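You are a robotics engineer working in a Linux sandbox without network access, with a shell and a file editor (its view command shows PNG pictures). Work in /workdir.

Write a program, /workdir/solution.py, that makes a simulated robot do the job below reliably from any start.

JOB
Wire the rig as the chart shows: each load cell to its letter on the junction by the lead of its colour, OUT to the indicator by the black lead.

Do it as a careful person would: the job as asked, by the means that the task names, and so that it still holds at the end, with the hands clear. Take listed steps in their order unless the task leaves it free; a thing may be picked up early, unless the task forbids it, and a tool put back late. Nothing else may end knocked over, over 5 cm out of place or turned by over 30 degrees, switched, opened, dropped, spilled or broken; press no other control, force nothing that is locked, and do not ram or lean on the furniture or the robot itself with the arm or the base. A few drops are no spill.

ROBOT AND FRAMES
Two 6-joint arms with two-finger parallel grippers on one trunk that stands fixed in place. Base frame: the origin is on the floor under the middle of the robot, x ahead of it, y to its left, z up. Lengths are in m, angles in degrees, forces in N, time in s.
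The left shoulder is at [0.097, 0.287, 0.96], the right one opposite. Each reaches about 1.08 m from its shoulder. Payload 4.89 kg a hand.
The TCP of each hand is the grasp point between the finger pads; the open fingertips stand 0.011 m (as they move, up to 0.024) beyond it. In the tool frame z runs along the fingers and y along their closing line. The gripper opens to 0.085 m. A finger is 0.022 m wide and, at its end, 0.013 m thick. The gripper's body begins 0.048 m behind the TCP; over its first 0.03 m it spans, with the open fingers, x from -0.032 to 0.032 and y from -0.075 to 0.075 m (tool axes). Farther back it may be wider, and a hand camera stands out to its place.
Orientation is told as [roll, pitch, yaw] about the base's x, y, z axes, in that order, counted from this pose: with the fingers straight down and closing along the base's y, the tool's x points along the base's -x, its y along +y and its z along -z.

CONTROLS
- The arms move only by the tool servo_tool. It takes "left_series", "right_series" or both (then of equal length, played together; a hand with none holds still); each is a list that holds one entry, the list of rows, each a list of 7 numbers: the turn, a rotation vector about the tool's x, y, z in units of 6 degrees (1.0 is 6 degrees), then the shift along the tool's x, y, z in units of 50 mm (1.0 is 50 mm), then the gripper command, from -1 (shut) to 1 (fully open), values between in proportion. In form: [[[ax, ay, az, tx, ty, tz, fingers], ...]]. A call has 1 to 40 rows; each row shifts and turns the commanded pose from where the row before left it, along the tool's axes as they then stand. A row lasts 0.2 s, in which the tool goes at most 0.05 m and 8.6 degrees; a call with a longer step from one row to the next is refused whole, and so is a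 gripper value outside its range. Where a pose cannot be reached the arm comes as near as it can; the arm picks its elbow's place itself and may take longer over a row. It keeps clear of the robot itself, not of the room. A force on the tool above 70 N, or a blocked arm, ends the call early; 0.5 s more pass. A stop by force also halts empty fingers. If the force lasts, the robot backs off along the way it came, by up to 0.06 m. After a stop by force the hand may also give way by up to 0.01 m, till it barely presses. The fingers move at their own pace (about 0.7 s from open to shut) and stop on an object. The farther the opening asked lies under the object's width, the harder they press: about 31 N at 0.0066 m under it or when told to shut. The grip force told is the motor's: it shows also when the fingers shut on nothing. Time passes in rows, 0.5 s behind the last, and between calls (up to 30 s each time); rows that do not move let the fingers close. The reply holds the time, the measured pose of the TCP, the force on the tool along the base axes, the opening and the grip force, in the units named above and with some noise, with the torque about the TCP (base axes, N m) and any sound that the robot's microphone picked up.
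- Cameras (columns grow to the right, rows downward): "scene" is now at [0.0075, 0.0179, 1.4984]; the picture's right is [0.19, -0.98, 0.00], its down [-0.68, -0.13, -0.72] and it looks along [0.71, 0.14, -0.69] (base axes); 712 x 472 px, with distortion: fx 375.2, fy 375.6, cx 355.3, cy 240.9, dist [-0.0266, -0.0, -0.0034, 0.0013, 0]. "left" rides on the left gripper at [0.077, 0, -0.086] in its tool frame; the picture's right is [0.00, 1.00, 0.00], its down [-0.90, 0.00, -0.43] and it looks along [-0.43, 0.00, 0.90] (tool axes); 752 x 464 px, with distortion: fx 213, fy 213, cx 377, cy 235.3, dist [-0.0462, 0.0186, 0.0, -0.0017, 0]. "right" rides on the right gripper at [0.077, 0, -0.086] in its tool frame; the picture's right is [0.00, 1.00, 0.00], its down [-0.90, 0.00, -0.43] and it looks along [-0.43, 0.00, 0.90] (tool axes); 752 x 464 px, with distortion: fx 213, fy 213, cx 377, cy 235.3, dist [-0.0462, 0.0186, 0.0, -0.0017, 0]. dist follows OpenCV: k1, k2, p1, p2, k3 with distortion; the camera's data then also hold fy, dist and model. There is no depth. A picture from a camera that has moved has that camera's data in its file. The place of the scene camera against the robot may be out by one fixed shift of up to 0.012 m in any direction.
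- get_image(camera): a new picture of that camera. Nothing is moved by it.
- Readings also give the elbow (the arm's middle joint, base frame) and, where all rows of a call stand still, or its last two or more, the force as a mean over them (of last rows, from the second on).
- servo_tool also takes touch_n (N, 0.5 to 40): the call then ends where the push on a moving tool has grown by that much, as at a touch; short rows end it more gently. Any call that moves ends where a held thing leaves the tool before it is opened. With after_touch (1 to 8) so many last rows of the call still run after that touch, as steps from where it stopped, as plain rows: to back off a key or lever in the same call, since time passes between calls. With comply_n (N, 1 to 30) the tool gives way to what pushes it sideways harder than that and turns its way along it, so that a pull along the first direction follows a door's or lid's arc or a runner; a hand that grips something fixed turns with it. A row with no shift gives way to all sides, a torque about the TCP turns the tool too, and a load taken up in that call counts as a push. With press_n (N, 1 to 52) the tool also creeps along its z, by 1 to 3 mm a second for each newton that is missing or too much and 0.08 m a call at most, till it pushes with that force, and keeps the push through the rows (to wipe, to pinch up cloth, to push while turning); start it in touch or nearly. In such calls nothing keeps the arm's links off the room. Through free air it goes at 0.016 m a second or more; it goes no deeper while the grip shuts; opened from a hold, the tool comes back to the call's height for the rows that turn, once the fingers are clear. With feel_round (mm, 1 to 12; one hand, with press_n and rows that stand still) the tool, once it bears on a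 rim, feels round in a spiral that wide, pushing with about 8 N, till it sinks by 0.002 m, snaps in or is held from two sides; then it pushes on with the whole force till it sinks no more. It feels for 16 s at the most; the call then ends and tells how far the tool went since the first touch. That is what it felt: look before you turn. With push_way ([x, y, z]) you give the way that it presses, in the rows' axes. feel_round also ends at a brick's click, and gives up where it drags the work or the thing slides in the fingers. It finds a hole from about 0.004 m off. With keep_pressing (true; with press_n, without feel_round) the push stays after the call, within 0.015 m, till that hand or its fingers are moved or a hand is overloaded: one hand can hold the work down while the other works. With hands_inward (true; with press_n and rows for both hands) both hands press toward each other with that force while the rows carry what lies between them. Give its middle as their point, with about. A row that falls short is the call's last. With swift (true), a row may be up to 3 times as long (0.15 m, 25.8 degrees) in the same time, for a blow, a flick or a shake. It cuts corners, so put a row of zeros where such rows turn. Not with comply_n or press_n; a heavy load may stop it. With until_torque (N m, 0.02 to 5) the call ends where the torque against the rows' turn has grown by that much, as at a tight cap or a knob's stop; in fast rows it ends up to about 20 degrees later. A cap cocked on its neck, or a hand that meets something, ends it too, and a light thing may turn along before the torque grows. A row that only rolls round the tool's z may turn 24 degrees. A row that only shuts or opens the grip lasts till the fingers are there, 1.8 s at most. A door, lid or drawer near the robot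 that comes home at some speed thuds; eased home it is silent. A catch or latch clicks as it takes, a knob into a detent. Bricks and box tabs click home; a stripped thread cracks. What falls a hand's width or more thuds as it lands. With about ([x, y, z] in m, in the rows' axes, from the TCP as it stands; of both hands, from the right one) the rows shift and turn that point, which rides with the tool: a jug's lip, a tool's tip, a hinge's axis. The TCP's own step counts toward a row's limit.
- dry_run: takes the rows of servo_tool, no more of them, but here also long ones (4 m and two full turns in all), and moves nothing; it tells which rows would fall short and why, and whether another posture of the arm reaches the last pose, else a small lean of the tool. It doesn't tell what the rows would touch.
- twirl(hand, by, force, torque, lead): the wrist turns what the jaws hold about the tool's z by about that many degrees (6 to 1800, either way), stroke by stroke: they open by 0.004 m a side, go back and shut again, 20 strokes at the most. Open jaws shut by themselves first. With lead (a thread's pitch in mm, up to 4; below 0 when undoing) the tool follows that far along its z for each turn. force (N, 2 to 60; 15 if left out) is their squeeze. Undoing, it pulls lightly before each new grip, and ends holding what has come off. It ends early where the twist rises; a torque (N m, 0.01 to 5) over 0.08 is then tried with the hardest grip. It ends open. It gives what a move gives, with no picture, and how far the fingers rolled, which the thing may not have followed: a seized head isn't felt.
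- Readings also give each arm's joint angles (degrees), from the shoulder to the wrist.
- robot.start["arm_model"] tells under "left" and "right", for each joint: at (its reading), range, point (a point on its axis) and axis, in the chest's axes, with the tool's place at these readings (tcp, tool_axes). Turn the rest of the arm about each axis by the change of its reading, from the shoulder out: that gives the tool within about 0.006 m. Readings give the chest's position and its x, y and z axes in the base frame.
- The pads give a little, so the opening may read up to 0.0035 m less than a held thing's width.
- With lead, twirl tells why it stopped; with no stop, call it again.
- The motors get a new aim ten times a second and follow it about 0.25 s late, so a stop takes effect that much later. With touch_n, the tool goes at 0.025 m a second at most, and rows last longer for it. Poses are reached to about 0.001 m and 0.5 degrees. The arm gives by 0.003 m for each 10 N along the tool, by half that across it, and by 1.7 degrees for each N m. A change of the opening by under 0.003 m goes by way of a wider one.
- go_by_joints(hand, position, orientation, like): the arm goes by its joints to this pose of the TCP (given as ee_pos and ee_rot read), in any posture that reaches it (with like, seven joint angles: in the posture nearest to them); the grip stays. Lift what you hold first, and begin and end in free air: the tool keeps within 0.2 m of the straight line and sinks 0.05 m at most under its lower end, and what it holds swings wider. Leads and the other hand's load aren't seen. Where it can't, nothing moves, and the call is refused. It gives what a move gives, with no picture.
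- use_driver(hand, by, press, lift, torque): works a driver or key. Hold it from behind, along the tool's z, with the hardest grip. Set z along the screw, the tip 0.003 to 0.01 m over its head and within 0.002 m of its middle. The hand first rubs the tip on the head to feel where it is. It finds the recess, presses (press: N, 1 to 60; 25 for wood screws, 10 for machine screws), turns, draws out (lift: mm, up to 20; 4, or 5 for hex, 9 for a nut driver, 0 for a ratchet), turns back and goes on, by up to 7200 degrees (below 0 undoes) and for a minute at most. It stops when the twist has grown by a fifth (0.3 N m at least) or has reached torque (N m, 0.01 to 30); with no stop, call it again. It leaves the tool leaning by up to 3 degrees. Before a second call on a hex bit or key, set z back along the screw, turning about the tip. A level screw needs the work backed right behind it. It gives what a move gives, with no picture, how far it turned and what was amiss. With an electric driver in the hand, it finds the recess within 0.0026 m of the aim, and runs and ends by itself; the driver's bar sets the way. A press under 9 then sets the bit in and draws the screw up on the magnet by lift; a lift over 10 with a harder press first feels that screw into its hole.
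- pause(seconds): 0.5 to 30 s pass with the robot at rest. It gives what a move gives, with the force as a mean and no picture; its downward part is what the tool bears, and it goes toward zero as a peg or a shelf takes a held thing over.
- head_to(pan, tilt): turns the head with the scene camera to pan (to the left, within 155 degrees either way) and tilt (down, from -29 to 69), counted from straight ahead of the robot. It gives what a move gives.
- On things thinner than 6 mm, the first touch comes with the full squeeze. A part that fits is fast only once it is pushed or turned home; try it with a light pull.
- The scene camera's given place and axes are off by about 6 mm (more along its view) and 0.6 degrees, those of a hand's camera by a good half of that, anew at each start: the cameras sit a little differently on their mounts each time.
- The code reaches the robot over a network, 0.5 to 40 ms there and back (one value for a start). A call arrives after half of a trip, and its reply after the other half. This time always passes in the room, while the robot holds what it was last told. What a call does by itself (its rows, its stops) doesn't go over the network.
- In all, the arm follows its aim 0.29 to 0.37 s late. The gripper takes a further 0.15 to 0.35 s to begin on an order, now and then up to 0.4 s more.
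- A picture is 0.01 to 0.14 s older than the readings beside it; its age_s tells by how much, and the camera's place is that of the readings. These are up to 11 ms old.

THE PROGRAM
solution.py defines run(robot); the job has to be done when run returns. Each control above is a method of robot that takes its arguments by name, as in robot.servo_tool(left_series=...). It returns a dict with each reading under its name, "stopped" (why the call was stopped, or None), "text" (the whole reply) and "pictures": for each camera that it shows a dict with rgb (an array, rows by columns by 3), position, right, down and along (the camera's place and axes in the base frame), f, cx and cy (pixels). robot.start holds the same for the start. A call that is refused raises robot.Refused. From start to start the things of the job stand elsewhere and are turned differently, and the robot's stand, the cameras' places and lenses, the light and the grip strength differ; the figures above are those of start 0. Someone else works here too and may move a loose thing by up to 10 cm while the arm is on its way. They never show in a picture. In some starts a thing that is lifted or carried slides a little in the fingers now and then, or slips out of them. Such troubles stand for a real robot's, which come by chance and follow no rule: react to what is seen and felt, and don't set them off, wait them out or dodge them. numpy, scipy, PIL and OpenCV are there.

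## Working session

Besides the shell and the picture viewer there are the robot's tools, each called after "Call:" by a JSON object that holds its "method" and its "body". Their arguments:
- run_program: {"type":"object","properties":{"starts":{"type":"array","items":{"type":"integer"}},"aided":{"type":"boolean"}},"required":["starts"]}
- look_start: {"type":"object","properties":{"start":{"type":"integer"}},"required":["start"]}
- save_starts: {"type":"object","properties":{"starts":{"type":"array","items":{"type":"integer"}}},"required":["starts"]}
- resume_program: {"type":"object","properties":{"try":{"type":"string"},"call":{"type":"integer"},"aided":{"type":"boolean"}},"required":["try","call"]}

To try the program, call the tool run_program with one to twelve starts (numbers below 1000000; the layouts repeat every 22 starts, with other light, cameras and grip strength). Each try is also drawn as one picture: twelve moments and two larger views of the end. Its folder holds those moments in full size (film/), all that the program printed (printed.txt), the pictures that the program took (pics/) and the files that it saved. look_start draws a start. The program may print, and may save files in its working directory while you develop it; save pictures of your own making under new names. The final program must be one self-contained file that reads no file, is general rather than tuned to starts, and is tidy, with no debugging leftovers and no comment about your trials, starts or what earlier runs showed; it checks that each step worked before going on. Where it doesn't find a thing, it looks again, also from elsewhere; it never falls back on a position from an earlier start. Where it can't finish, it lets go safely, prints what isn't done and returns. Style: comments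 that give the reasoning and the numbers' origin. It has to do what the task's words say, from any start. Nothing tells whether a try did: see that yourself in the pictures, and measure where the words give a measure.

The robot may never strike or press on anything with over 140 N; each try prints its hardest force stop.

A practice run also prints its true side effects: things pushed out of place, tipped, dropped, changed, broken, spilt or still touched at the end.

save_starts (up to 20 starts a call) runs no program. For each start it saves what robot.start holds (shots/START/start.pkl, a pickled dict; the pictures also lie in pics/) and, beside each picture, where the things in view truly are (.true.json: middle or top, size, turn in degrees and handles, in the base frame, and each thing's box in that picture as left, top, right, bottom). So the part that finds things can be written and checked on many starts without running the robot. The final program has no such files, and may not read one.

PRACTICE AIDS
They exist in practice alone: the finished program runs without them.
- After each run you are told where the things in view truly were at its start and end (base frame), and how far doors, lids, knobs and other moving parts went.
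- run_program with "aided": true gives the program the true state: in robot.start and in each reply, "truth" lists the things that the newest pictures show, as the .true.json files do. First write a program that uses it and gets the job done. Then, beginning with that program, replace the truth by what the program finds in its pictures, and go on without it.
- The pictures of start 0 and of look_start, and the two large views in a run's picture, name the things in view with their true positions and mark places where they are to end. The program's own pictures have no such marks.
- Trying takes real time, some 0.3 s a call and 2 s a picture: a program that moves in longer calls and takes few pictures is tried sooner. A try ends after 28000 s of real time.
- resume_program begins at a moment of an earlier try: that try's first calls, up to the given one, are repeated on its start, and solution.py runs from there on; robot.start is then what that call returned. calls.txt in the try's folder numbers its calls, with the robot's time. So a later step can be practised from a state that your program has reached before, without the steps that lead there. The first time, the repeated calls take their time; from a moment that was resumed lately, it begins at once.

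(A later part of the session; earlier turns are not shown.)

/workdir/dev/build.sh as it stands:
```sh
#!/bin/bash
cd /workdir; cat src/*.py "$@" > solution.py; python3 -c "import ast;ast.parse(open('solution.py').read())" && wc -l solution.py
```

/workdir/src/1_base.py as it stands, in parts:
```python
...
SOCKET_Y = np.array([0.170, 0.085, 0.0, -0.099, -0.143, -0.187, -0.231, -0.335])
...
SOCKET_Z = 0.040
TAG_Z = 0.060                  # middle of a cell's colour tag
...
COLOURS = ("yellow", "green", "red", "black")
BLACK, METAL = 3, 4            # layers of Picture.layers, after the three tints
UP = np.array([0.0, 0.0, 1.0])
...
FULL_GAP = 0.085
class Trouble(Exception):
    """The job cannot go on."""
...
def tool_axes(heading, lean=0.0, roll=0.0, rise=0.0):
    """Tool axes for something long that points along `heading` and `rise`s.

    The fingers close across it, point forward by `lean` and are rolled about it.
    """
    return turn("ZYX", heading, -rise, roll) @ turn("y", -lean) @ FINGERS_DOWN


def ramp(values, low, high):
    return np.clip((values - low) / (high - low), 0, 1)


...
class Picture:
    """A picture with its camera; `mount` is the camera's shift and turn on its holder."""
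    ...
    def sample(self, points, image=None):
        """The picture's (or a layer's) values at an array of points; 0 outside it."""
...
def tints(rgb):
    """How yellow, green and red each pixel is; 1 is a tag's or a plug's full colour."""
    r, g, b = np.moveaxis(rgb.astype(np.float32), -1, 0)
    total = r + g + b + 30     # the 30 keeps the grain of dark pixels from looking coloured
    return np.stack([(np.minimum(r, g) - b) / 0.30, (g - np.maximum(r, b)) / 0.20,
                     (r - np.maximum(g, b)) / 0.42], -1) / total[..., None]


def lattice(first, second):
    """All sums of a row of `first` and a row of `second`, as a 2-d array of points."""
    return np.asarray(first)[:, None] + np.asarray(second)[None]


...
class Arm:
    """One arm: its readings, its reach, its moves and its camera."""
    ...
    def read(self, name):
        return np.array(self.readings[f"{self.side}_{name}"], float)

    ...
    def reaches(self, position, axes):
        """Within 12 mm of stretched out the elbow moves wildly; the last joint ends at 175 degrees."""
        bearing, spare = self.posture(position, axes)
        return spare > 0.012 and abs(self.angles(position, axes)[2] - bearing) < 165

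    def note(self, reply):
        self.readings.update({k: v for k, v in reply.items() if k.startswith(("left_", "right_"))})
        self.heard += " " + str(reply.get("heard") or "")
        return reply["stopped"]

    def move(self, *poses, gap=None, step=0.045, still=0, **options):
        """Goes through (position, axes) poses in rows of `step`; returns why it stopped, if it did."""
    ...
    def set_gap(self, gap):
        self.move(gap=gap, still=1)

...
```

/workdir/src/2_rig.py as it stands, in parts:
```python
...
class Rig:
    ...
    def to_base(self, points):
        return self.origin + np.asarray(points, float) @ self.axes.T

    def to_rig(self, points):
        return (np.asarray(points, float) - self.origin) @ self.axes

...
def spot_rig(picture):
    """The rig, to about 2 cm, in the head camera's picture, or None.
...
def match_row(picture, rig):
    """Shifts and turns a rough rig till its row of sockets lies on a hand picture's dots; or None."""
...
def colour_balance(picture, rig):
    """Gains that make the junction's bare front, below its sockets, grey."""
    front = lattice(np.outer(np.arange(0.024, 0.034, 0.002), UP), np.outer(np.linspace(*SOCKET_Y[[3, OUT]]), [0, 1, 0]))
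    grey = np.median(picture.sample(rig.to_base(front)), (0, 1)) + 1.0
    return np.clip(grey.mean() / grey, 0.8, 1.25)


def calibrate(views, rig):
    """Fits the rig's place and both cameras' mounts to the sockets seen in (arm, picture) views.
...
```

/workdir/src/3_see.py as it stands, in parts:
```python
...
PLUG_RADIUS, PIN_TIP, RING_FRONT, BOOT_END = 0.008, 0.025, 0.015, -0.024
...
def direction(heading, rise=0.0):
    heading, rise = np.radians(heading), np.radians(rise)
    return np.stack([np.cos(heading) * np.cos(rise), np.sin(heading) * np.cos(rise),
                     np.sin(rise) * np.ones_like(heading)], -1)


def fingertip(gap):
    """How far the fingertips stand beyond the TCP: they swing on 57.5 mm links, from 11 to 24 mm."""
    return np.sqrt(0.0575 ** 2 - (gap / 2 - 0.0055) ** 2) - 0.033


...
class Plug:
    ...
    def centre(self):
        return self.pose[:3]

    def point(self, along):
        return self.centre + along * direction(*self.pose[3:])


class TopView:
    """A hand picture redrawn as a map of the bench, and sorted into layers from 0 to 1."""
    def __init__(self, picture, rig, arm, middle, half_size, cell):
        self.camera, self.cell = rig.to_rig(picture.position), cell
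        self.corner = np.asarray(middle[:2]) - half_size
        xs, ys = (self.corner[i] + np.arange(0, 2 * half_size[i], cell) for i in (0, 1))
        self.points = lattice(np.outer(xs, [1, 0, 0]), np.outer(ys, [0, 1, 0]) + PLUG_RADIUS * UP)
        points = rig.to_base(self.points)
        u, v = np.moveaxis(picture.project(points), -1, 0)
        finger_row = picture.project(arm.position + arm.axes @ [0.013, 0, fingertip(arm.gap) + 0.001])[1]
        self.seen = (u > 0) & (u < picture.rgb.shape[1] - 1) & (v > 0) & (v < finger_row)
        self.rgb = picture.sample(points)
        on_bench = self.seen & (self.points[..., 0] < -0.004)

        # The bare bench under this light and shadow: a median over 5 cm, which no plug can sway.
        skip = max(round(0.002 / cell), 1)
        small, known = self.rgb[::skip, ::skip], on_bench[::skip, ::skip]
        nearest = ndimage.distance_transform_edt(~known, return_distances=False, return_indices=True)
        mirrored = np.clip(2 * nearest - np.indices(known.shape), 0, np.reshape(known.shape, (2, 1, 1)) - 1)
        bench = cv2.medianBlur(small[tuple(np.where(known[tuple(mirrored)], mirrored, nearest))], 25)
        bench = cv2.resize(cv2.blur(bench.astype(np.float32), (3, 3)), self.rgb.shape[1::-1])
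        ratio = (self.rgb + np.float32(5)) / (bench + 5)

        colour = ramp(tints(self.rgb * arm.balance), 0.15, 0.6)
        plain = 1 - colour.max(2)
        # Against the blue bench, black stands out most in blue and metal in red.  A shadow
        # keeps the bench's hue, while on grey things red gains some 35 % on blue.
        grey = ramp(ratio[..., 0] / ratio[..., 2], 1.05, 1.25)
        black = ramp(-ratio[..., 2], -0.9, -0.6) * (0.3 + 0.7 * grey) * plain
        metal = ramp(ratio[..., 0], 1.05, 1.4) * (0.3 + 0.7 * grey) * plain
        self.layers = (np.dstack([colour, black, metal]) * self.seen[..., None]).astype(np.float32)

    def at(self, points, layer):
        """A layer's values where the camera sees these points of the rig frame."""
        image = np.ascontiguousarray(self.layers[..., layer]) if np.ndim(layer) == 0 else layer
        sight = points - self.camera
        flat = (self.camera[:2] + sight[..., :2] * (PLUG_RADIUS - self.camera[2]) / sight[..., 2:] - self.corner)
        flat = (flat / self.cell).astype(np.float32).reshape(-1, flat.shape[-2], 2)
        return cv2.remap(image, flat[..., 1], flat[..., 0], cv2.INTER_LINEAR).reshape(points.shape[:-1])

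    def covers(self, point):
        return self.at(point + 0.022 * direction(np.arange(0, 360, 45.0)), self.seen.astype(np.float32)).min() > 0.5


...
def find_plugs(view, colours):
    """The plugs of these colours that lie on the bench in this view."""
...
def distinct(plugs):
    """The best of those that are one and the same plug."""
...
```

```bash
cd /workdir && cat > src/4_grasp.py <<'E'
# -------------------------------------------------------------------- grasping
PLUG_GAP = 2 * PLUG_RADIUS
PICK_GAP = 0.027               # 5.5 mm to spare on each side of a plug, and little room for stray cables
# The gripper's outside: height above the fingertips, half depth, half width with shut
# fingers, and what share of the opening adds to that width.
HAND_SHAPE = np.array([(0.0, 0.011, 0.009, 0.5), (0.018, 0.011, 0.013, 0.5), (0.037, 0.014, 0.019, 0.5),
                       (0.051, 0.0195, 0.032, 0.5), (0.072, 0.032, 0.048, 0.3), (0.096, 0.0375, 0.063, 0.1),
                       (0.15, 0.045, 0.05, 0.0)])
CAMERA_BOX = np.array(list(itertools.product((0.055, 0.099), (-0.022, 0, 0.022), (-0.108, -0.064))))
# The rig as boxes (least x, y, z, greatest x, y, z): fronts of cells and junction,
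# the cells' taller backs, and the indicator with its buttons.
RIG_BOXES = [(0.0, -0.27, -1, 0.1, 0.205, 0.074), (0.03, -0.035, -1, 0.1, 0.205, 0.086),
             (0.0, -0.455, -1, 0.15, -0.303, 0.115), (-0.004, -0.455, -1, 0.1, -0.36, 0.06)]


def hand_points(gap):
    """Points all over the gripper and its camera, in the tool frame."""
    heights = np.arange(0, 0.15, 0.006)
    depth, width, share = (np.interp(heights, HAND_SHAPE[:, 0], column) for column in HAND_SHAPE.T[1:])
    rings = [np.stack([i * depth, j * (width + share * gap), fingertip(gap) - heights], 1)
             for i in (-1, 0, 1) for j in (-1, -0.5, 0.5, 1)]
    return np.vstack(rings + [CAMERA_BOX])


def clearance(rig, filled, pose, gap):
    """How far the hand at this pose is from the rig and from the plugs in the `filled` sockets."""
    boxes = np.array(RIG_BOXES + [(-0.04, y - PLUG_RADIUS, SOCKET_Z - PLUG_RADIUS, 0, y + PLUG_RADIUS,
                                   SOCKET_Z + PLUG_RADIUS) for y in SOCKET_Y[list(filled)]])
    points = rig.to_rig(pose[0] + hand_points(gap) @ pose[1].T)[:, None]
    return np.linalg.norm(np.maximum(np.maximum(boxes[:, :3] - points, points - boxes[:, 3:]), 0), axis=2).min()


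def backed(pose, distance):
    """The pose so far back along the fingers."""
    return pose[0] - distance * pose[1][:, 2], pose[1]


@dataclass
class Grip:
    """How a plug sits in the fingers: its middle in the tool frame, and their lean toward its pin."""
    middle: np.ndarray
    lean: float

    def pose(self, rig, point, heading=0.0, rise=0.0, roll=0.0):
        """The tool pose that has the plug's middle at this point of the rig frame."""
        axes = tool_axes(rig.yaw + heading, self.lean, roll, rise)
        return rig.to_base(point) - axes @ self.middle, axes


@dataclass
class Grasp:
    plug: Plug
    arm: Arm
    grip: Grip
    pose: tuple
    cost: float


def clutter(view, plug, along):
    """The share of the fingers' way that other things lie in; a cable across it makes about 0.15."""
    side = np.arange(0.0115, PICK_GAP / 2 + 0.012, 0.001)
    points = lattice(np.outer(np.concatenate([-side, side]), direction(plug.pose[3] + 90)),
                     [plug.point(along + s) for s in np.arange(-0.013, 0.0135, 0.001)])
    return view.at(points, view.things).mean()


def grasps(rig, filled, arm, plug, view):
    """The ways for this arm to pick this plug up, the best first."""
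    found = []
    tips = np.array([(x, y, fingertip(PLUG_GAP)) for x in (-0.011, 0.011) for y in (-0.02, 0.02)])
    crowding = {along: clutter(view, plug, along) for along in (-0.004, -0.008, 0.0)}
    along = min(crowding, key=lambda s: crowding[s] + 2 * abs(s + 0.004))
    for lean, roll in itertools.product((0, 10, 20), (0, -5, 5, -10, 10)):
        axes = tool_axes(plug.pose[3], lean, roll, plug.pose[4])
        # The fingers go as far down round the plug as the bench lets their lowest corner.
        depth = max((plug.point(along)[2] + (tips @ axes[2]).min() - 0.0004) / axes[2, 2], 0.014)
        overlap = fingertip(PLUG_GAP) - depth
        grip = Grip(depth * UP - along * direction(180, lean), lean)
        pose = grip.pose(rig, plug.centre, *plug.pose[3:], roll)
        if overlap > 0.002 and arm.reaches(*pose) and arm.reaches(*backed(pose, 0.08)):
            room = min(clearance(rig, filled, backed(pose, d), PICK_GAP) for d in (0, 0.02))
            if room > 0.003:
                cost = 20 * crowding[along] + 0.5 * ramp(-overlap, -0.006, -0.002) + 0.5 * ramp(-room, -0.01, -0.003)
                found.append(Grasp(plug, arm, grip, pose, cost + 0.01 * abs(lean - 10) + 0.01 * abs(roll)))
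    return sorted(found, key=lambda grasp: grasp.cost)


def entry_roll(rig, filled, arm, grip, socket):
    """The roll with which the arm can push a plug so gripped into this socket, or None."""
    for roll in (0, -10, 10, -20, 20):
        pose = grip.pose(rig, [-RING_FRONT, SOCKET_Y[socket], SOCKET_Z], roll=roll)
        if (arm.reaches(*pose) and arm.reaches(*backed(pose, 0.07))
                and clearance(rig, filled, pose, PICK_GAP) > 0.003):
            return roll
    return None


E
python3 - <<'E'
s=open('/workdir/src/3_see.py').read()
s=s.replace("""* self.seen[..., None]).astype(np.float32)
""","""* self.seen[..., None]).astype(np.float32)
        self.things = ramp(self.layers[..., :METAL].max(2), 0.4, 0.8)
""")
open('/workdir/src/3_see.py','w').write(s)
E
cat > src/5_job.py <<'E'
# --------------------------------------------------------------------- the job
# Hand poses (point, heading, lean, roll) from which each camera sees several sockets.
SOCKET_VIEWS = {
    "left": [([-0.11, -0.03, 0.14], 0, 45, 0), ([-0.09, 0.03, 0.13], -35, 35, 0), ([-0.10, 0.04, 0.12], 0, 8, 0),
             ([-0.09, -0.10, 0.13], 35, 35, 0), ([-0.09, -0.15, 0.13], 0, 35, -30), ([-0.09, -0.25, 0.12], 0, 35, 30)],
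    "right": [([-0.10, -0.28, 0.13], 0, 45, 0), ([-0.09, -0.30, 0.13], 35, 35, 0),
              ([-0.10, -0.22, 0.13], 10, 35, -30), ([-0.11, -0.32, 0.14], 15, 15, 0)]}
TRAVEL_Z = 0.12                # TCP height at which the hand's wide parts pass over the whole rig


class Job:
    def __init__(self, robot):
        self.robot = robot
        readings = dict(robot.start)
        self.arms = self.left, self.right = [Arm(robot, side, readings) for side in ("left", "right")]
        self.rig = None
        self.wanted = {}       # socket: colour of the lead that belongs in it
        self.filled = set()
        self.active = None

    # ---- getting about
    def park(self, arm):
        """Out to its own side, where it hides nothing from the head and leaves the other arm room."""
        position = arm.base + [0.45, 0.22 * np.sign(arm.base[1]), 0.1]
        arm.move((arm.position + UP * max(position[2] - 0.1 - arm.position[2], 0), arm.axes), (position, tool_axes(0)))
        self.active = None

    def travel(self, arm, pose, *further, **options):
        """Up to the travel height, over, and down to the pose; the other arm is parked first."""
        if self.active not in (None, arm):
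            self.park(self.active)
        self.active = arm
        level = self.rig.origin[2] + TRAVEL_Z
        over = [(position + UP * (level - position[2]), axes)
                for position, axes in ((arm.position, arm.axes), pose) if position[2] < level - 0.005]
        return arm.move(*over, pose, *further, **options)

    # ---- finding the rig
    def find_rig(self):
        for arm in self.arms:
            self.park(arm)
        for head in (None, (15, 45), (35, 45), (-10, 45), (15, 35)):
            if head:
                self.left.note(self.robot.head_to(pan=head[0], tilt=head[1]))
            self.rig = spot_rig(Picture(self.robot.get_image(camera="scene")["pictures"]["scene"]))
            if self.rig and self.measure_rig():
                return
        raise Trouble("the rig was not found")

    def measure_rig(self):
        views = []
        for arm in self.arms:
            for point, *angles in SOCKET_VIEWS[arm.side]:
                self.travel(arm, self.rig.pose(point, *angles), gap=FULL_GAP)
                views.append((arm, arm.look()))
                if len(views) == 1:
                    self.rig = match_row(views[0][1], self.rig)
                    if not self.rig:
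                        self.park(arm)
                        return False
        self.rig, good_views, miss = calibrate(views, self.rig)
        if good_views < 2 or miss > 0.4:
            self.park(self.active)
            return False
        pictures = {arm: Picture(picture.data, arm.mount) for arm, picture in views[::-1]}
        for arm in self.arms:
            arm.balance = colour_balance(pictures[arm], self.rig)
        self.read_tags(pictures[self.left])
        return True

    def read_tags(self, picture):
        """The cells stand in the order of the junction's letters; each one's tag gives its lead's colour."""
        patch = lattice(np.outer(np.arange(-0.012, 0.013, 0.002), [0, 1, 0]), np.outer(np.arange(-0.006, 0.007, 0.002), UP))
        tags = [np.clip(tints(picture.sample(self.rig.to_base(patch + [0, y, TAG_Z])) * self.left.balance), 0, 1).mean((0, 1))
                for y in SOCKET_Y[:3]]
        colours = max(itertools.permutations(range(3)), key=lambda order: sum(tag[c] for tag, c in zip(tags, order)))
        self.wanted = dict(enumerate(2 * colours + (BLACK, BLACK)))

    # ---- finding plugs
    def overview(self, arm, y, roll=0.0, x=-0.085):
        """A map of the bench from the rig to its front edge, 0.28 m each way from `y`."""
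        self.travel(arm, self.rig.pose([x, y, 0.22], 0, 0, roll), gap=FULL_GAP)
        return TopView(arm.look(), self.rig, arm, [x - 0.055, y], np.array([0.18, 0.28]), 0.001)

    def survey(self):
        stops = [(0.2, 0), (0.0, 0), (-0.22, 15)]
        if self.rig.to_rig(self.left.position)[1] < 0:
            stops.reverse()
        self.views = [self.overview(self.left, *stop) for stop in stops]
        colours = {colour for socket, colour in self.wanted.items() if socket not in self.filled}
        plugs = []
        for view in self.views:
            for plug in find_plugs(view, colours):
                plug.view = view
                if plug.score > 0.3 and view.covers(plug.centre):
                    plugs.append(plug)
        self.plugs = distinct(plugs)

    def close_look(self, grasp):
        """Looks at the plug from just above it; returns it as it lies now, or None."""
        arm, plug = grasp.arm, grasp.plug
        position, axes = grasp.pose
        # Shifted toward the pin, so that the fingers hide none of the plug.
        poses = [(position + [0, 0, 0.085] + s * self.rig.axes @ direction(plug.pose[3]), axes) for s in (0.025, 0.01, 0)]
        pose = next((p for p in poses if arm.reaches(*p) and clearance(self.rig, self.filled, p, PICK_GAP) > 0.008),
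                    backed(grasp.pose, 0.08))
        self.travel(arm, pose, gap=PICK_GAP)
        view = TopView(arm.look(), self.rig, arm, plug.centre, np.array([0.08, 0.08]), 0.0005)
        near = [p for p in find_plugs(view, [plug.colour]) if p.score > 0.35
                and np.linalg.norm(p.centre - plug.centre) < 0.025]
        if not near:
            return None
        near[0].view = view
        return near[0]

    # ---- handling plugs
    def pick(self, grasp):
        arm = grasp.arm
        arm.move(backed(grasp.pose, 0.05), backed(grasp.pose, 0.018), gap=PICK_GAP, step=0.03)
        arm.move(grasp.pose, step=0.004, touch_n=6)
        short = (grasp.pose[0] - arm.position) @ grasp.pose[1][:, 2]
        if short < 0.003:
            arm.set_gap(0)
            if abs(arm.read("finger_gap") - PLUG_GAP) < 0.0015:
                return True
            arm.set_gap(PICK_GAP)
        arm.move(backed(grasp.pose, 0.06))
        return False

    def plug_in(self, arm, grip, socket):
        roll = entry_roll(self.rig, self.filled, arm, grip, socket)

        def before(distance):
            return grip.pose(self.rig, [-distance - PIN_TIP, SOCKET_Y[socket], SOCKET_Z], roll=roll)
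        self.travel(arm, before(0.04), before(0.02), step=0.03)
        arm.look()
        arm.move(before(0.005), step=0.01)
        arm.heard = ""
        arm.move(before(-0.016), step=0.002, touch_n=18)
        if "snap" not in arm.heard:
            arm.move(before(0.02), step=0.01)
            return False
        arm.set_gap(PICK_GAP)
        arm.move(backed((arm.position, arm.axes), 0.06), step=0.03)
        self.filled.add(socket)
        return True


E
cat > dev/log.py <<'E'

# ---- dev logging
import pickle, time, traceback
np.set_printoptions(precision=4, suppress=True, linewidth=200)
LOG = open('log.txt', 'w'); SHOTS = []; T0 = time.time()
class Spy:
    def __init__(self, robot): self._r = robot; self.start = robot.start; self.t = 0; self.n = 0; self.pics = 0; self.truth = None
    def __getattr__(self, name):
        def call(**kw):
            r = getattr(self._r, name)(**kw); self.n += 1
            self.t = r.get('t', self.t)
            if r.get('heard') or r.get('stopped'):
                side = 'left' if 'left_series' in kw else 'right'
                log('   !', name, r.get('heard'), str(r.get('stopped'))[:70], r.get(side+'_wrist_force'))
            if name == 'get_image': self.pics += 1; self.truth = r.get('truth')
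            return r
        return call
SPY = None
def log(*a): print(f'{SPY.t:6.1f} c{SPY.n} p{SPY.pics}', *a, file=LOG, flush=True)
def brief(x):
    if isinstance(x, Plug): return f'{COLOURS[x.colour][0]}[{x.pose[0]*1e3:.0f},{x.pose[1]*1e3:.0f},{x.pose[2]*1e3:.0f} h{x.pose[3]:.0f} r{x.pose[4]:.0f} s{x.score:.2f}]'
    if isinstance(x, Grasp): return f'G({brief(x.plug)} {x.arm.side} {brief(x.grip)} c{x.cost:.2f})'
    if isinstance(x, Grip): return f'grip({x.middle[0]*1e3:.1f},{x.middle[2]*1e3:.1f} l{x.lean:.0f})'
    if isinstance(x, Arm): return x.side
    if isinstance(x, (list, tuple)): return ' '.join(map(brief, x))
    if isinstance(x, float): return f'{x:.3f}'
    return str(x)[:60]
def trace(cls, name, extra=None):
    f = getattr(cls, name)
    def g(self, *a, **k):
        r = f(self, *a, **k); log(name, brief(a), '->', brief(r), extra(self) if extra else ''); return r
    setattr(cls, name, g)
_look = Arm.look
def look(self):
    p = _look(self)
    import sys
    SHOTS.append(dict(tag=sys._getframe(1).f_code.co_name, n=SPY.pics, t=SPY.t, side=self.side, data={k: v for k, v in p.data.items() if k != 'rgb'}, jpg=cv2.imencode('.png', p.rgb)[1], truth=SPY.truth, pos=self.position, axes=self.axes, gap=self.gap, read_gap=float(self.read('finger_gap')), grip=getattr(self, 'grip', None) and (self.grip.middle, self.grip.lean), filled=set(JOB.filled)))
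    return p
Arm.look = look
JOB = None
def begin(robot):
    global SPY, JOB
    SPY = Spy(robot); JOB = Job(SPY); return JOB
def finish():
    j = JOB
    if j.rig: pickle.dump(dict(shots=SHOTS, rig=(j.rig.origin, j.rig.yaw), mounts={a.side: a.mount for a in j.arms}, balance={a.side: a.balance for a in j.arms}), open('shots.pkl', 'wb'))
    log('end', sorted(j.filled), f'real {time.time()-T0:.0f}s')
E
cat > dev/tail_x1.py <<'E'
gapinfo = lambda j: f"gap {float(j.active.read('finger_gap')):.4f} at {j.rig.to_rig(j.active.position)}"
trace(Job, 'survey', lambda j: brief(j.plugs)); trace(Job, 'close_look'); trace(Job, 'pick', gapinfo); trace(Job, 'plug_in', gapinfo)
def run(robot):
    j = begin(robot)
    try:
        j.find_rig(); log(j.rig, j.wanted)
        for n in range(12):
            j.survey()
            todo = [s for s in j.wanted if s not in j.filled]
            if not todo: break
            def options(plugs):
                out = []
                for p in plugs:
                    for a in j.arms:
                        for g in grasps(j.rig, j.filled, a, p, p.view):
                            for s in todo:
                                if j.wanted[s] == p.colour and entry_roll(j.rig, j.filled, a, g.grip, s) is not None:
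                                    half = sum(j.wanted[k] == p.colour for k in todo) == 1
                                    out.append((g.cost - 2*half + 5*(p.colour == BLACK) + 0.3*(a is j.right) + abs(SOCKET_Y[s]-p.centre[1]), s, g))
                return sorted(out, key=lambda o: o[0])
            o = options(j.plugs)
            if not o: log('no options'); break
            p = j.close_look(o[0][2])
            o = [x for x in options([p]) if x[2].arm is o[0][2].arm] if p else []
            if not o: continue
            _, s, g = o[0]
            if not j.pick(g): continue
            g.arm.grip = g.grip
            if not j.plug_in(g.arm, g.grip, s):
                j.travel(g.arm, g.grip.pose(j.rig, [-0.2, SOCKET_Y[s], 0.01])); g.arm.set_gap(PICK_GAP)
        j.park(j.active)
    except Exception: log(traceback.format_exc())
    finish()
E
dev/build.sh dev/log.py dev/tail_x1.py
```

```text
826 solution.py
```

Call:
{"method": "run_program", "body": {"starts": [0,2,3,15], "aided": true}}

```text
start 0: the program ran to its end; ended at 390 s after 251 calls; force stops 0; side effects: none; picture: runs/011_start0/film.png
truly, at the start (base frame, m): red lead middle [0.668, 0.245, 0.743]; red plug middle [0.657, 0.376, 0.748], turned -33.0 degrees; red plug middle [0.7, 0.348, 0.748], turned -33.0 degrees; black lead middle [0.805, 0.208, 0.743]; black plug middle [0.755, 0.321, 0.748], turned 12.0 degrees; black plug middle [0.806, 0.332, 0.748], turned 12.0 degrees; yellow lead middle [0.763, -0.094, 0.745]; yellow plug middle [0.671, 0.011, 0.748], turned -140.0 degrees; yellow plug middle [0.709, 0.029, 0.748], turned 29.0 degrees; green lead middle [0.727, -0.054, 0.743]; green plug middle [0.771, 0.072, 0.748], turned -35.0 degrees;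 green plug middle [0.821, 0.043, 0.748], turned 154.0 degrees
truly, at the end (base frame, m): red lead middle [0.833, 0.142, 0.759]; red plug middle [0.88, 0.093, 0.78], turned -90.0 degrees; red plug middle [0.88, 0.28, 0.78], turned -80.0 degrees; black lead middle [0.791, 0.01, 0.767]; black plug middle [0.88, 0.049, 0.78], turned -96.0 degrees; black plug middle [0.879, -0.055, 0.781], turned -96.0 degrees; yellow lead middle [0.755, -0.079, 0.744]; yellow plug middle [0.664, 0.021, 0.748], turned 38.0 degrees; yellow plug middle [0.677, 0.033, 0.748], turned -135.0 degrees; green lead middle [0.781, 0.03, 0.75]; green plug middle [0.88, 0.137, 0.78], turned -86.0 degrees; green plug middle [0.864, 0.075, 0.748], turned 157.0 degrees; yellow duster middle [0.765, -0.497, 0.765]

start 2: the program ran to its end; ended at 339 s after 221 calls; force stops 0; side effects: none; picture: runs/011_start2/film.png
truly, at the start (base frame, m): red lead middle [0.702, 0.347, 0.743]; red plug middle [0.663, 0.47, 0.748], turned 6.0 degrees; red plug middle [0.715, 0.475, 0.748], turned 6.0 degrees; black lead middle [0.74, 0.261, 0.744]; black plug middle [0.759, 0.383, 0.748], turned 163.0 degrees; black plug middle [0.808, 0.365, 0.748], turned 159.0 degrees; yellow lead middle [0.675, -0.033, 0.743]; yellow plug middle [0.66, 0.109, 0.748], turned -16.0 degrees; yellow plug middle [0.709, 0.094, 0.748], turned -17.0 degrees; green lead middle [0.869, -0.151, 0.743]; green plug middle [0.811, -0.044, 0.748], turned -144.0 degrees; green plug middle [0.853, -0.014, 0.748], turned 36.0 degrees
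truly, at the end (base frame, m): red lead middle [0.808, 0.16, 0.768]; red plug middle [0.88, 0.279, 0.78], turned -98.0 degrees; red plug middle [0.88, 0.093, 0.78], turned 74.0 degrees; black lead middle [0.814, 0.069, 0.772]; black plug middle [0.88, 0.049, 0.78], turned -90.0 degrees; black plug middle [0.88, -0.054, 0.78], turned 87.0 degrees; yellow lead middle [0.793, 0.286, 0.766]; yellow plug middle [0.88, 0.181, 0.78], turned -77.0 degrees; yellow plug middle [0.88, 0.45, 0.78], turned 58.0 degrees; green lead middle [0.776, 0.244, 0.768]; green plug middle [0.878, 0.137, 0.78], turned 86.0 degrees; green plug middle [0.879, 0.365, 0.78], turned 117.0 degrees; yellow duster middle [0.765, -0.497, 0.765]

start 3: the program ran to its end; ended at 312 s after 199 calls; force stops 0; side effects: none; picture: runs/011_start3/film.png
truly, at the start (base frame, m): red lead middle [0.684, 0.251, 0.743]; red plug middle [0.656, 0.373, 0.748], turned -6.0 degrees; red plug middle [0.707, 0.367, 0.748], turned -6.0 degrees; black lead middle [0.741, 0.362, 0.743]; black plug middle [0.729, 0.488, 0.748], turned -35.0 degrees; black plug middle [0.771, 0.458, 0.748], turned -34.0 degrees; yellow lead middle [0.737, 0.078, 0.743]; yellow plug middle [0.713, 0.21, 0.748], turned 7.0 degrees; yellow plug middle [0.764, 0.216, 0.748], turned 7.0 degrees; green lead middle [0.852, -0.045, 0.743]; green plug middle [0.788, 0.065, 0.748], turned -150.0 degrees; green plug middle [0.833, 0.091, 0.748], turned 30.0 degrees
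truly, at the end (base frame, m): red lead middle [0.795, 0.23, 0.759]; red plug middle [0.88, 0.33, 0.78], turned 85.0 degrees; red plug middle [0.88, 0.143, 0.78], turned 66.0 degrees; black lead middle [0.791, 0.238, 0.754]; black plug middle [0.88, 0.099, 0.78], turned 85.0 degrees; black plug middle [0.832, 0.409, 0.748], turned -167.0 degrees; yellow lead middle [0.766, 0.355, 0.756]; yellow plug middle [0.88, 0.5, 0.78], turned -86.0 degrees; yellow plug middle [0.88, 0.231, 0.78], turned 65.0 degrees; green lead middle [0.789, 0.289, 0.765]; green plug middle [0.88, 0.187, 0.78], turned -94.0 degrees; green plug middle [0.88, 0.415, 0.78], turned -91.0 degrees; knurled weight top middle [0.3, 0.835, 0.768], turned 90.0 degrees; yellow duster middle [0.765, -0.447, 0.765]

start 15: the program ran to its end; ended at 303 s after 199 calls; force stops 0; side effects: none; picture: runs/011_start15/film.png
truly, at the start (base frame, m): red lead middle [0.702, 0.236, 0.743]; red plug middle [0.66, 0.353, 0.748], turned 16.0 degrees; red plug middle [0.709, 0.367, 0.748], turned 16.0 degrees; black lead middle [0.823, 0.247, 0.743]; black plug middle [0.775, 0.361, 0.748], turned 11.0 degrees; black plug middle [0.826, 0.371, 0.748], turned 11.0 degrees; yellow lead middle [0.778, -0.12, 0.743]; yellow plug middle [0.692, -0.011, 0.748], turned 27.0 degrees; yellow plug middle [0.739, 0.013, 0.748], turned 28.0 degrees; green lead middle [0.767, 0.025, 0.744]; green plug middle [0.74, 0.153, 0.748], turned -179.0 degrees; green plug middle [0.792, 0.155, 0.748], turned 6.0 degrees
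truly, at the end (base frame, m): red lead middle [0.794, 0.172, 0.767]; red plug middle [0.88, 0.28, 0.78], turned 103.0 degrees; red plug middle [0.88, 0.093, 0.78], turned 90.0 degrees; black lead middle [0.8, 0.061, 0.781]; black plug middle [0.88, 0.049, 0.78], turned 86.0 degrees; black plug middle [0.88, -0.054, 0.78], turned 88.0 degrees; yellow lead middle [0.68, 0.142, 0.713]; yellow plug middle [0.603, 0.143, 0.519], turned -88.0 degrees; yellow plug middle [0.88, 0.181, 0.78], turned -90.0 degrees; green lead middle [0.796, 0.199, 0.772]; green plug middle [0.879, 0.364, 0.78], turned 3.0 degrees; green plug middle [0.88, 0.137, 0.78], turned -71.0 degrees; yellow duster middle [0.765, -0.497, 0.765]
```

```bash
cd /workdir && cut -c1-190 runs/011_start0/log.txt | grep -v close_look | tail -n 32; echo; cut -c1-190 runs/011_start15/log.txt | grep -E "plug_in|!|end|option" | tail -n 22; ls runs/011_start0/film
```

```text
 156.2 c99 p26    ! servo_tool snap None [-13.1, -1.2, 1.4]
 158.9 c101 p26 plug_in left grip(-3.9,19.4 l10) 5 -> True gap 0.0269 at [-0.0285 -0.1876  0.119 ]
 167.8 c110 p29 survey  -> None g[-32,-205,8 h69 r0 s0.54] b[-139,41,8 h100 r-0 s0.51] b[-90,51,8 h103 r0 s0.48] g[3,-132,8 h0 r-0 s0.46] y[-231,-259,8 h132 r-0 s0.39] g[4,-162,8 h-6 r0 s0.3
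 179.3 c116 p30 pick G(b[-140,41,8 h102 r-0 s0.68] left grip(-3.9,19.4 l10) c0.03) -> True gap 0.0159 at [-0.1384  0.0352  0.026 ]
 189.2 c121 p31    ! servo_tool snap None [-15.1, 2.5, 2.7]
 191.9 c123 p31 plug_in left grip(-3.9,19.4 l10) 6 -> True gap 0.0277 at [-0.0273 -0.2316  0.1181]
 200.2 c132 p34 survey  -> None b[-100,7,8 h86 r0 s0.55] g[-32,-205,8 h68 r-0 s0.53] g[3,-161,8 h-5 r-0 s0.42] g[3,-133,8 h-3 r-0 s0.41] y[-231,-259,8 h132 r-0 s0.40] y[-218,-246,8 h136 r0 s
 212.2 c138 p35 pick G(b[-100,8,8 h86 r-0 s0.70] left grip(-3.8,21.7 l20) c0.34) -> True gap 0.0153 at [-0.0999 -0.0026  0.0274]
 221.9 c143 p36    ! servo_tool snap None [-14.2, 1.1, 2.5]
 224.7 c145 p36 plug_in left grip(-3.8,21.7 l20) 7 -> True gap 0.0266 at [-0.0398 -0.3326  0.1169]
 233.2 c154 p39 survey  -> None g[-30,-205,8 h68 r0 s0.54] g[4,-132,8 h4 r-0 s0.45] y[-231,-258,8 h126 r-0 s0.40] g[4,-162,8 h1 r-0 s0.40] y[-218,-247,8 h134 r0 s0.35]
 243.9 c159 p40    ! servo_tool None stopped in row 4 (left hand): the force on the tool changed by as much [-0.5, 0.7, 1.6]
 245.0 c160 p40 pick G(y[-231,-259,8 h127 r-0 s0.47] left grip(-7.9,20.1 l10) c7.00) -> False gap 0.0278 at [-0.2169 -0.2767  0.0847]
 256.8 c169 p43 survey  -> None g[-30,-205,8 h68 r-0 s0.53] g[4,-132,8 h1 r-0 s0.45] y[-231,-259,8 h131 r-0 s0.40] g[4,-162,8 h1 r0 s0.39] y[-217,-247,8 h135 r-0 s0.36]
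 267.0 c174 p44    ! servo_tool None stopped in row 4 (left hand): the force on the tool changed by as much [0.3, -0.6, 1.2]
 268.1 c175 p44 pick G(y[-230,-259,8 h127 r-0 s0.51] left grip(-7.9,20.1 l10) c7.03) -> False gap 0.0269 at [-0.218  -0.2769  0.0877]
 279.7 c184 p47 survey  -> None g[-31,-205,8 h65 r-0 s0.52] y[-230,-259,8 h131 r-0 s0.39] g[4,-162,8 h-1 r-0 s0.39] g[3,-132,8 h3 r-0 s0.38] y[-218,-247,8 h134 r-0 s0.34]
 290.4 c189 p48    ! servo_tool None stopped in row 4 (left hand): the force on the tool changed by as much [-1.0, 0.6, 1.7]
 291.5 c190 p48 pick G(y[-230,-259,8 h127 r0 s0.48] left grip(-7.9,20.1 l10) c6.95) -> False gap 0.0272 at [-0.218  -0.2752  0.0854]
 303.6 c199 p51 survey  -> None g[-31,-205,8 h68 r0 s0.53] g[3,-132,8 h0 r-0 s0.44] y[-231,-259,8 h132 r0 s0.41] g[3,-162,8 h0 r0 s0.41] y[-217,-247,8 h135 r-0 s0.36]
 314.6 c204 p52    ! servo_tool None stopped in row 5 (left hand): the force on the tool changed by as much [-0.6, -0.4, 1.3]
 315.6 c205 p52 pick G(y[-230,-259,8 h126 r-0 s0.49] left grip(-7.9,20.1 l10) c6.95) -> False gap 0.0272 at [-0.2179 -0.2762  0.0858]
 327.2 c214 p55 survey  -> None g[-30,-205,8 h69 r-0 s0.53] g[4,-132,8 h3 r0 s0.45] g[4,-162,8 h0 r-0 s0.40] y[-230,-259,8 h132 r0 s0.40] y[-217,-247,8 h134 r0 s0.36]
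 337.5 c219 p56    ! servo_tool None stopped in row 4 (left hand): the force on the tool changed by as much [0.3, -0.1, 0.3]
 338.6 c220 p56 pick G(y[-230,-259,8 h125 r0 s0.49] left grip(-7.9,20.1 l10) c6.86) -> False gap 0.0270 at [-0.2167 -0.2754  0.0849]
 350.2 c229 p59 survey  -> None g[-31,-205,8 h68 r-0 s0.52] g[3,-133,8 h-1 r0 s0.43] g[3,-162,8 h1 r0 s0.41] y[-231,-259,8 h131 r-0 s0.41] y[-217,-247,8 h134 r-0 s0.36]
 360.5 c234 p60    ! servo_tool None stopped in row 4 (left hand): the force on the tool changed by as much [0.0, -0.2, 0.3]
 361.6 c235 p60 pick G(y[-231,-259,8 h126 r-0 s0.48] left grip(-7.9,20.1 l10) c6.97) -> False gap 0.0271 at [-0.2174 -0.2764  0.0852]
 373.1 c244 p63 survey  -> None g[-31,-205,8 h69 r-0 s0.54] y[-230,-259,8 h130 r-0 s0.42] g[4,-132,8 h2 r0 s0.42] g[4,-161,8 h-0 r-0 s0.38] y[-217,-247,8 h135 r0 s0.36]
 384.1 c249 p64    ! servo_tool None stopped in row 4 (left hand): the force on the tool changed by as much [0.5, -0.1, 2.0]
 385.2 c250 p64 pick G(y[-231,-259,8 h127 r0 s0.47] left grip(-7.9,20.1 l10) c7.02) -> False gap 0.0270 at [-0.2194 -0.2767  0.0869]
 390.1 c251 p64 end [2, 4, 5, 6, 7] real 682s

  90.2 c55 p16    ! servo_tool snap stopped in row 11 (left hand): the force on the tool changed by as muc [-2.2, 0.8, -1.2]
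  92.7 c57 p16 plug_in left grip(-3.9,19.4 l10) 4 -> True gap 0.0277 at [-0.032  -0.1433  0.1178]
 124.5 c77 p21    ! servo_tool snap stopped in row 11 (left hand): the force on the tool changed by as muc [-1.0, 0.2, -0.2]
 127.0 c79 p21 plug_in left grip(-3.9,19.4 l10) 1 -> True gap 0.0264 at [-0.0346  0.0863  0.1162]
 157.5 c99 p26    ! servo_tool snap None [-13.4, 0.0, 4.9]
 160.4 c101 p26 plug_in left grip(-3.9,19.4 l10) 2 -> True gap 0.0270 at [-0.0267 -0.0015  0.1165]
 193.6 c121 p31    ! servo_tool snap stopped in row 11 (left hand): the force on the tool changed by as muc [-1.4, -0.1, 0.4]
 196.1 c123 p31 plug_in left grip(-3.9,19.4 l10) 5 -> True gap 0.0272 at [-0.0336 -0.1865  0.1183]
 226.5 c143 p36    ! servo_tool snap stopped in row 11 (left hand): the force on the tool changed by as muc [-0.3, -0.7, -2.8]
 228.8 c145 p36 plug_in left grip(-3.9,19.4 l10) 3 -> True gap 0.0279 at [-0.0305 -0.0986  0.1172]
 257.4 c165 p41    ! servo_tool snap stopped in row 11 (left hand): the force on the tool changed by as muc [-0.8, 0.5, -0.5]
 259.9 c167 p41 plug_in left grip(-3.9,19.4 l10) 6 -> True gap 0.0277 at [-0.0334 -0.2322  0.1167]
 289.6 c187 p46    ! servo_tool snap stopped in row 11 (left hand): the force on the tool changed by as muc [-1.6, 1.1, -1.1]
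 292.1 c189 p46 plug_in left grip(-7.9,21.8 l10) 7 -> True gap 0.0269 at [-0.0359 -0.3354  0.1206]
 300.3 c198 p49 no options
 303.4 c199 p49 end [1, 2, 3, 4, 5, 6, 7] real 624s
00_0s.png
01_18s.png
02_39s.png
03_75s.png
04_93s.png
05_120s.png
06_144s.png
07_184s.png
08_217s.png
09_273s.png
10_327s.png
11_390s.png
```

View /workdir/runs/011_start15/film.png

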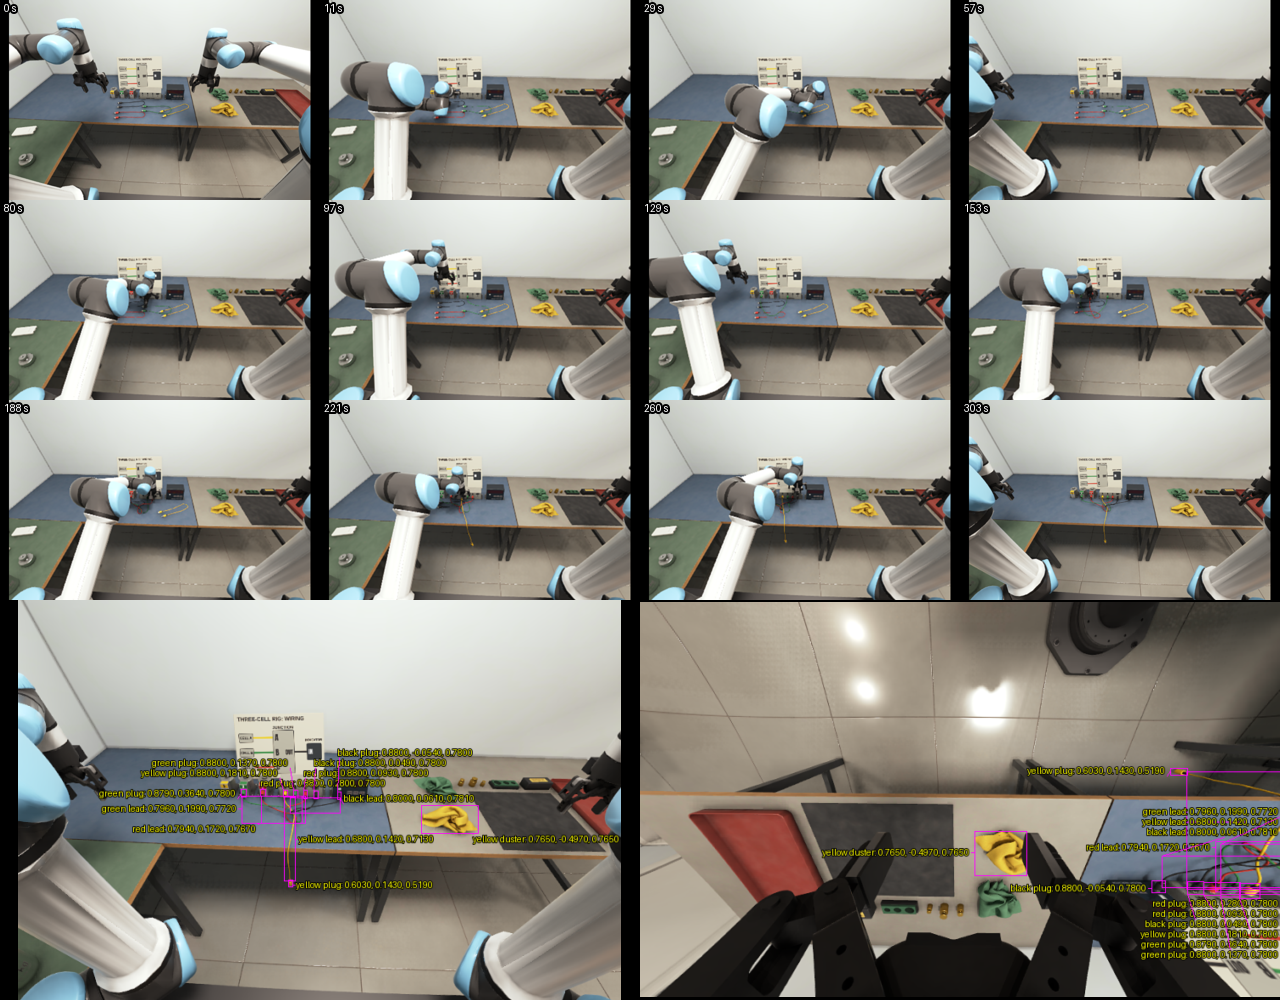

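```bash
cd /workdir && cat > dev/shots.py <<'E'
import sys,pickle,types; sys.path.insert(0,'/workdir')
import glob
exec(''.join(open(f).read() for f in sorted(glob.glob('/workdir/src/*.py'))))
np.set_printoptions(precision=4, suppress=True, linewidth=200)
def load(run):
    d=pickle.load(open(f'/workdir/runs/{run}/shots.pkl','rb')); rig=Rig(*d['rig'])
    for s in d['shots']:
        s['run']=run; s['rig']=rig; s['mount']=d['mounts'][s['side']]
        s['arm']=types.SimpleNamespace(position=s['pos'],axes=s['axes'],gap=s['gap'],balance=d['balance'][s['side']],mount=s['mount'])
    return rig,d['shots']
def pic(s): return Picture(dict(s['data'],rgb=cv2.imdecode(s['jpg'],1)),s['mount'])
def mosaic(rig,ss,cell=0.0015):
    pts=rig.to_base(lattice(np.outer(np.arange(0.035,-0.31,-cell),[1,0,0]),np.outer(np.arange(0.40,-0.50,-cell),[0,1,0])+0.006*UP))
    best=np.full(pts.shape[:2],9.); out=np.zeros(pts.shape,np.uint8)
    for s in ss:
        p=pic(s); im=p.sample(pts); dist=np.abs(pts[...,1]-p.position[1])+5*(im.sum(2)==0)
        out[dist<best]=im[dist<best]; best=np.minimum(best,dist)
    cv2.putText(out,f"{ss[0]['run']} t{ss[0]['t']:.0f} p{ss[0]['n']}",(4,out.shape[0]-6),0,0.45,(255,255,0),1)
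    return out
def sheet(ims,cols,f='/workdir/tmp/a.png'):
    H=max(i.shape[0] for i in ims);W=max(i.shape[1] for i in ims)
    o=np.zeros((H*((len(ims)+cols-1)//cols),W*cols,3),np.uint8)
    for k,i in enumerate(ims): o[(k//cols)*H:(k//cols)*H+i.shape[0],(k%cols)*W:(k%cols)*W+i.shape[1]]=i
    cv2.imwrite(f,o[...,::-1])
def surveys(shots):
    out=[]
    for a,b in zip([None]+shots,shots):
        if b['tag']=='overview':
            if a and a['tag']=='overview': out[-1].append(b)
            else: out.append([b])
    return out
if __name__=='__main__':
    ims=[]
    for a in sys.argv[1:]:
        run,_,sel=a.partition(':'); rig,shots=load(run); S=surveys(shots)
        ims+=[mosaic(rig,S[i]) for i in (map(int,sel.split(',')) if sel else range(len(S))) if i<len(S)]
    sheet(ims,3)
E
python3 dev/shots.py 011_start15:0,1,2,3,4,5,6,7,8 011_start0:0,1,2 011_start3:0,1,2,3,5,7
```

```text
(no output)
```

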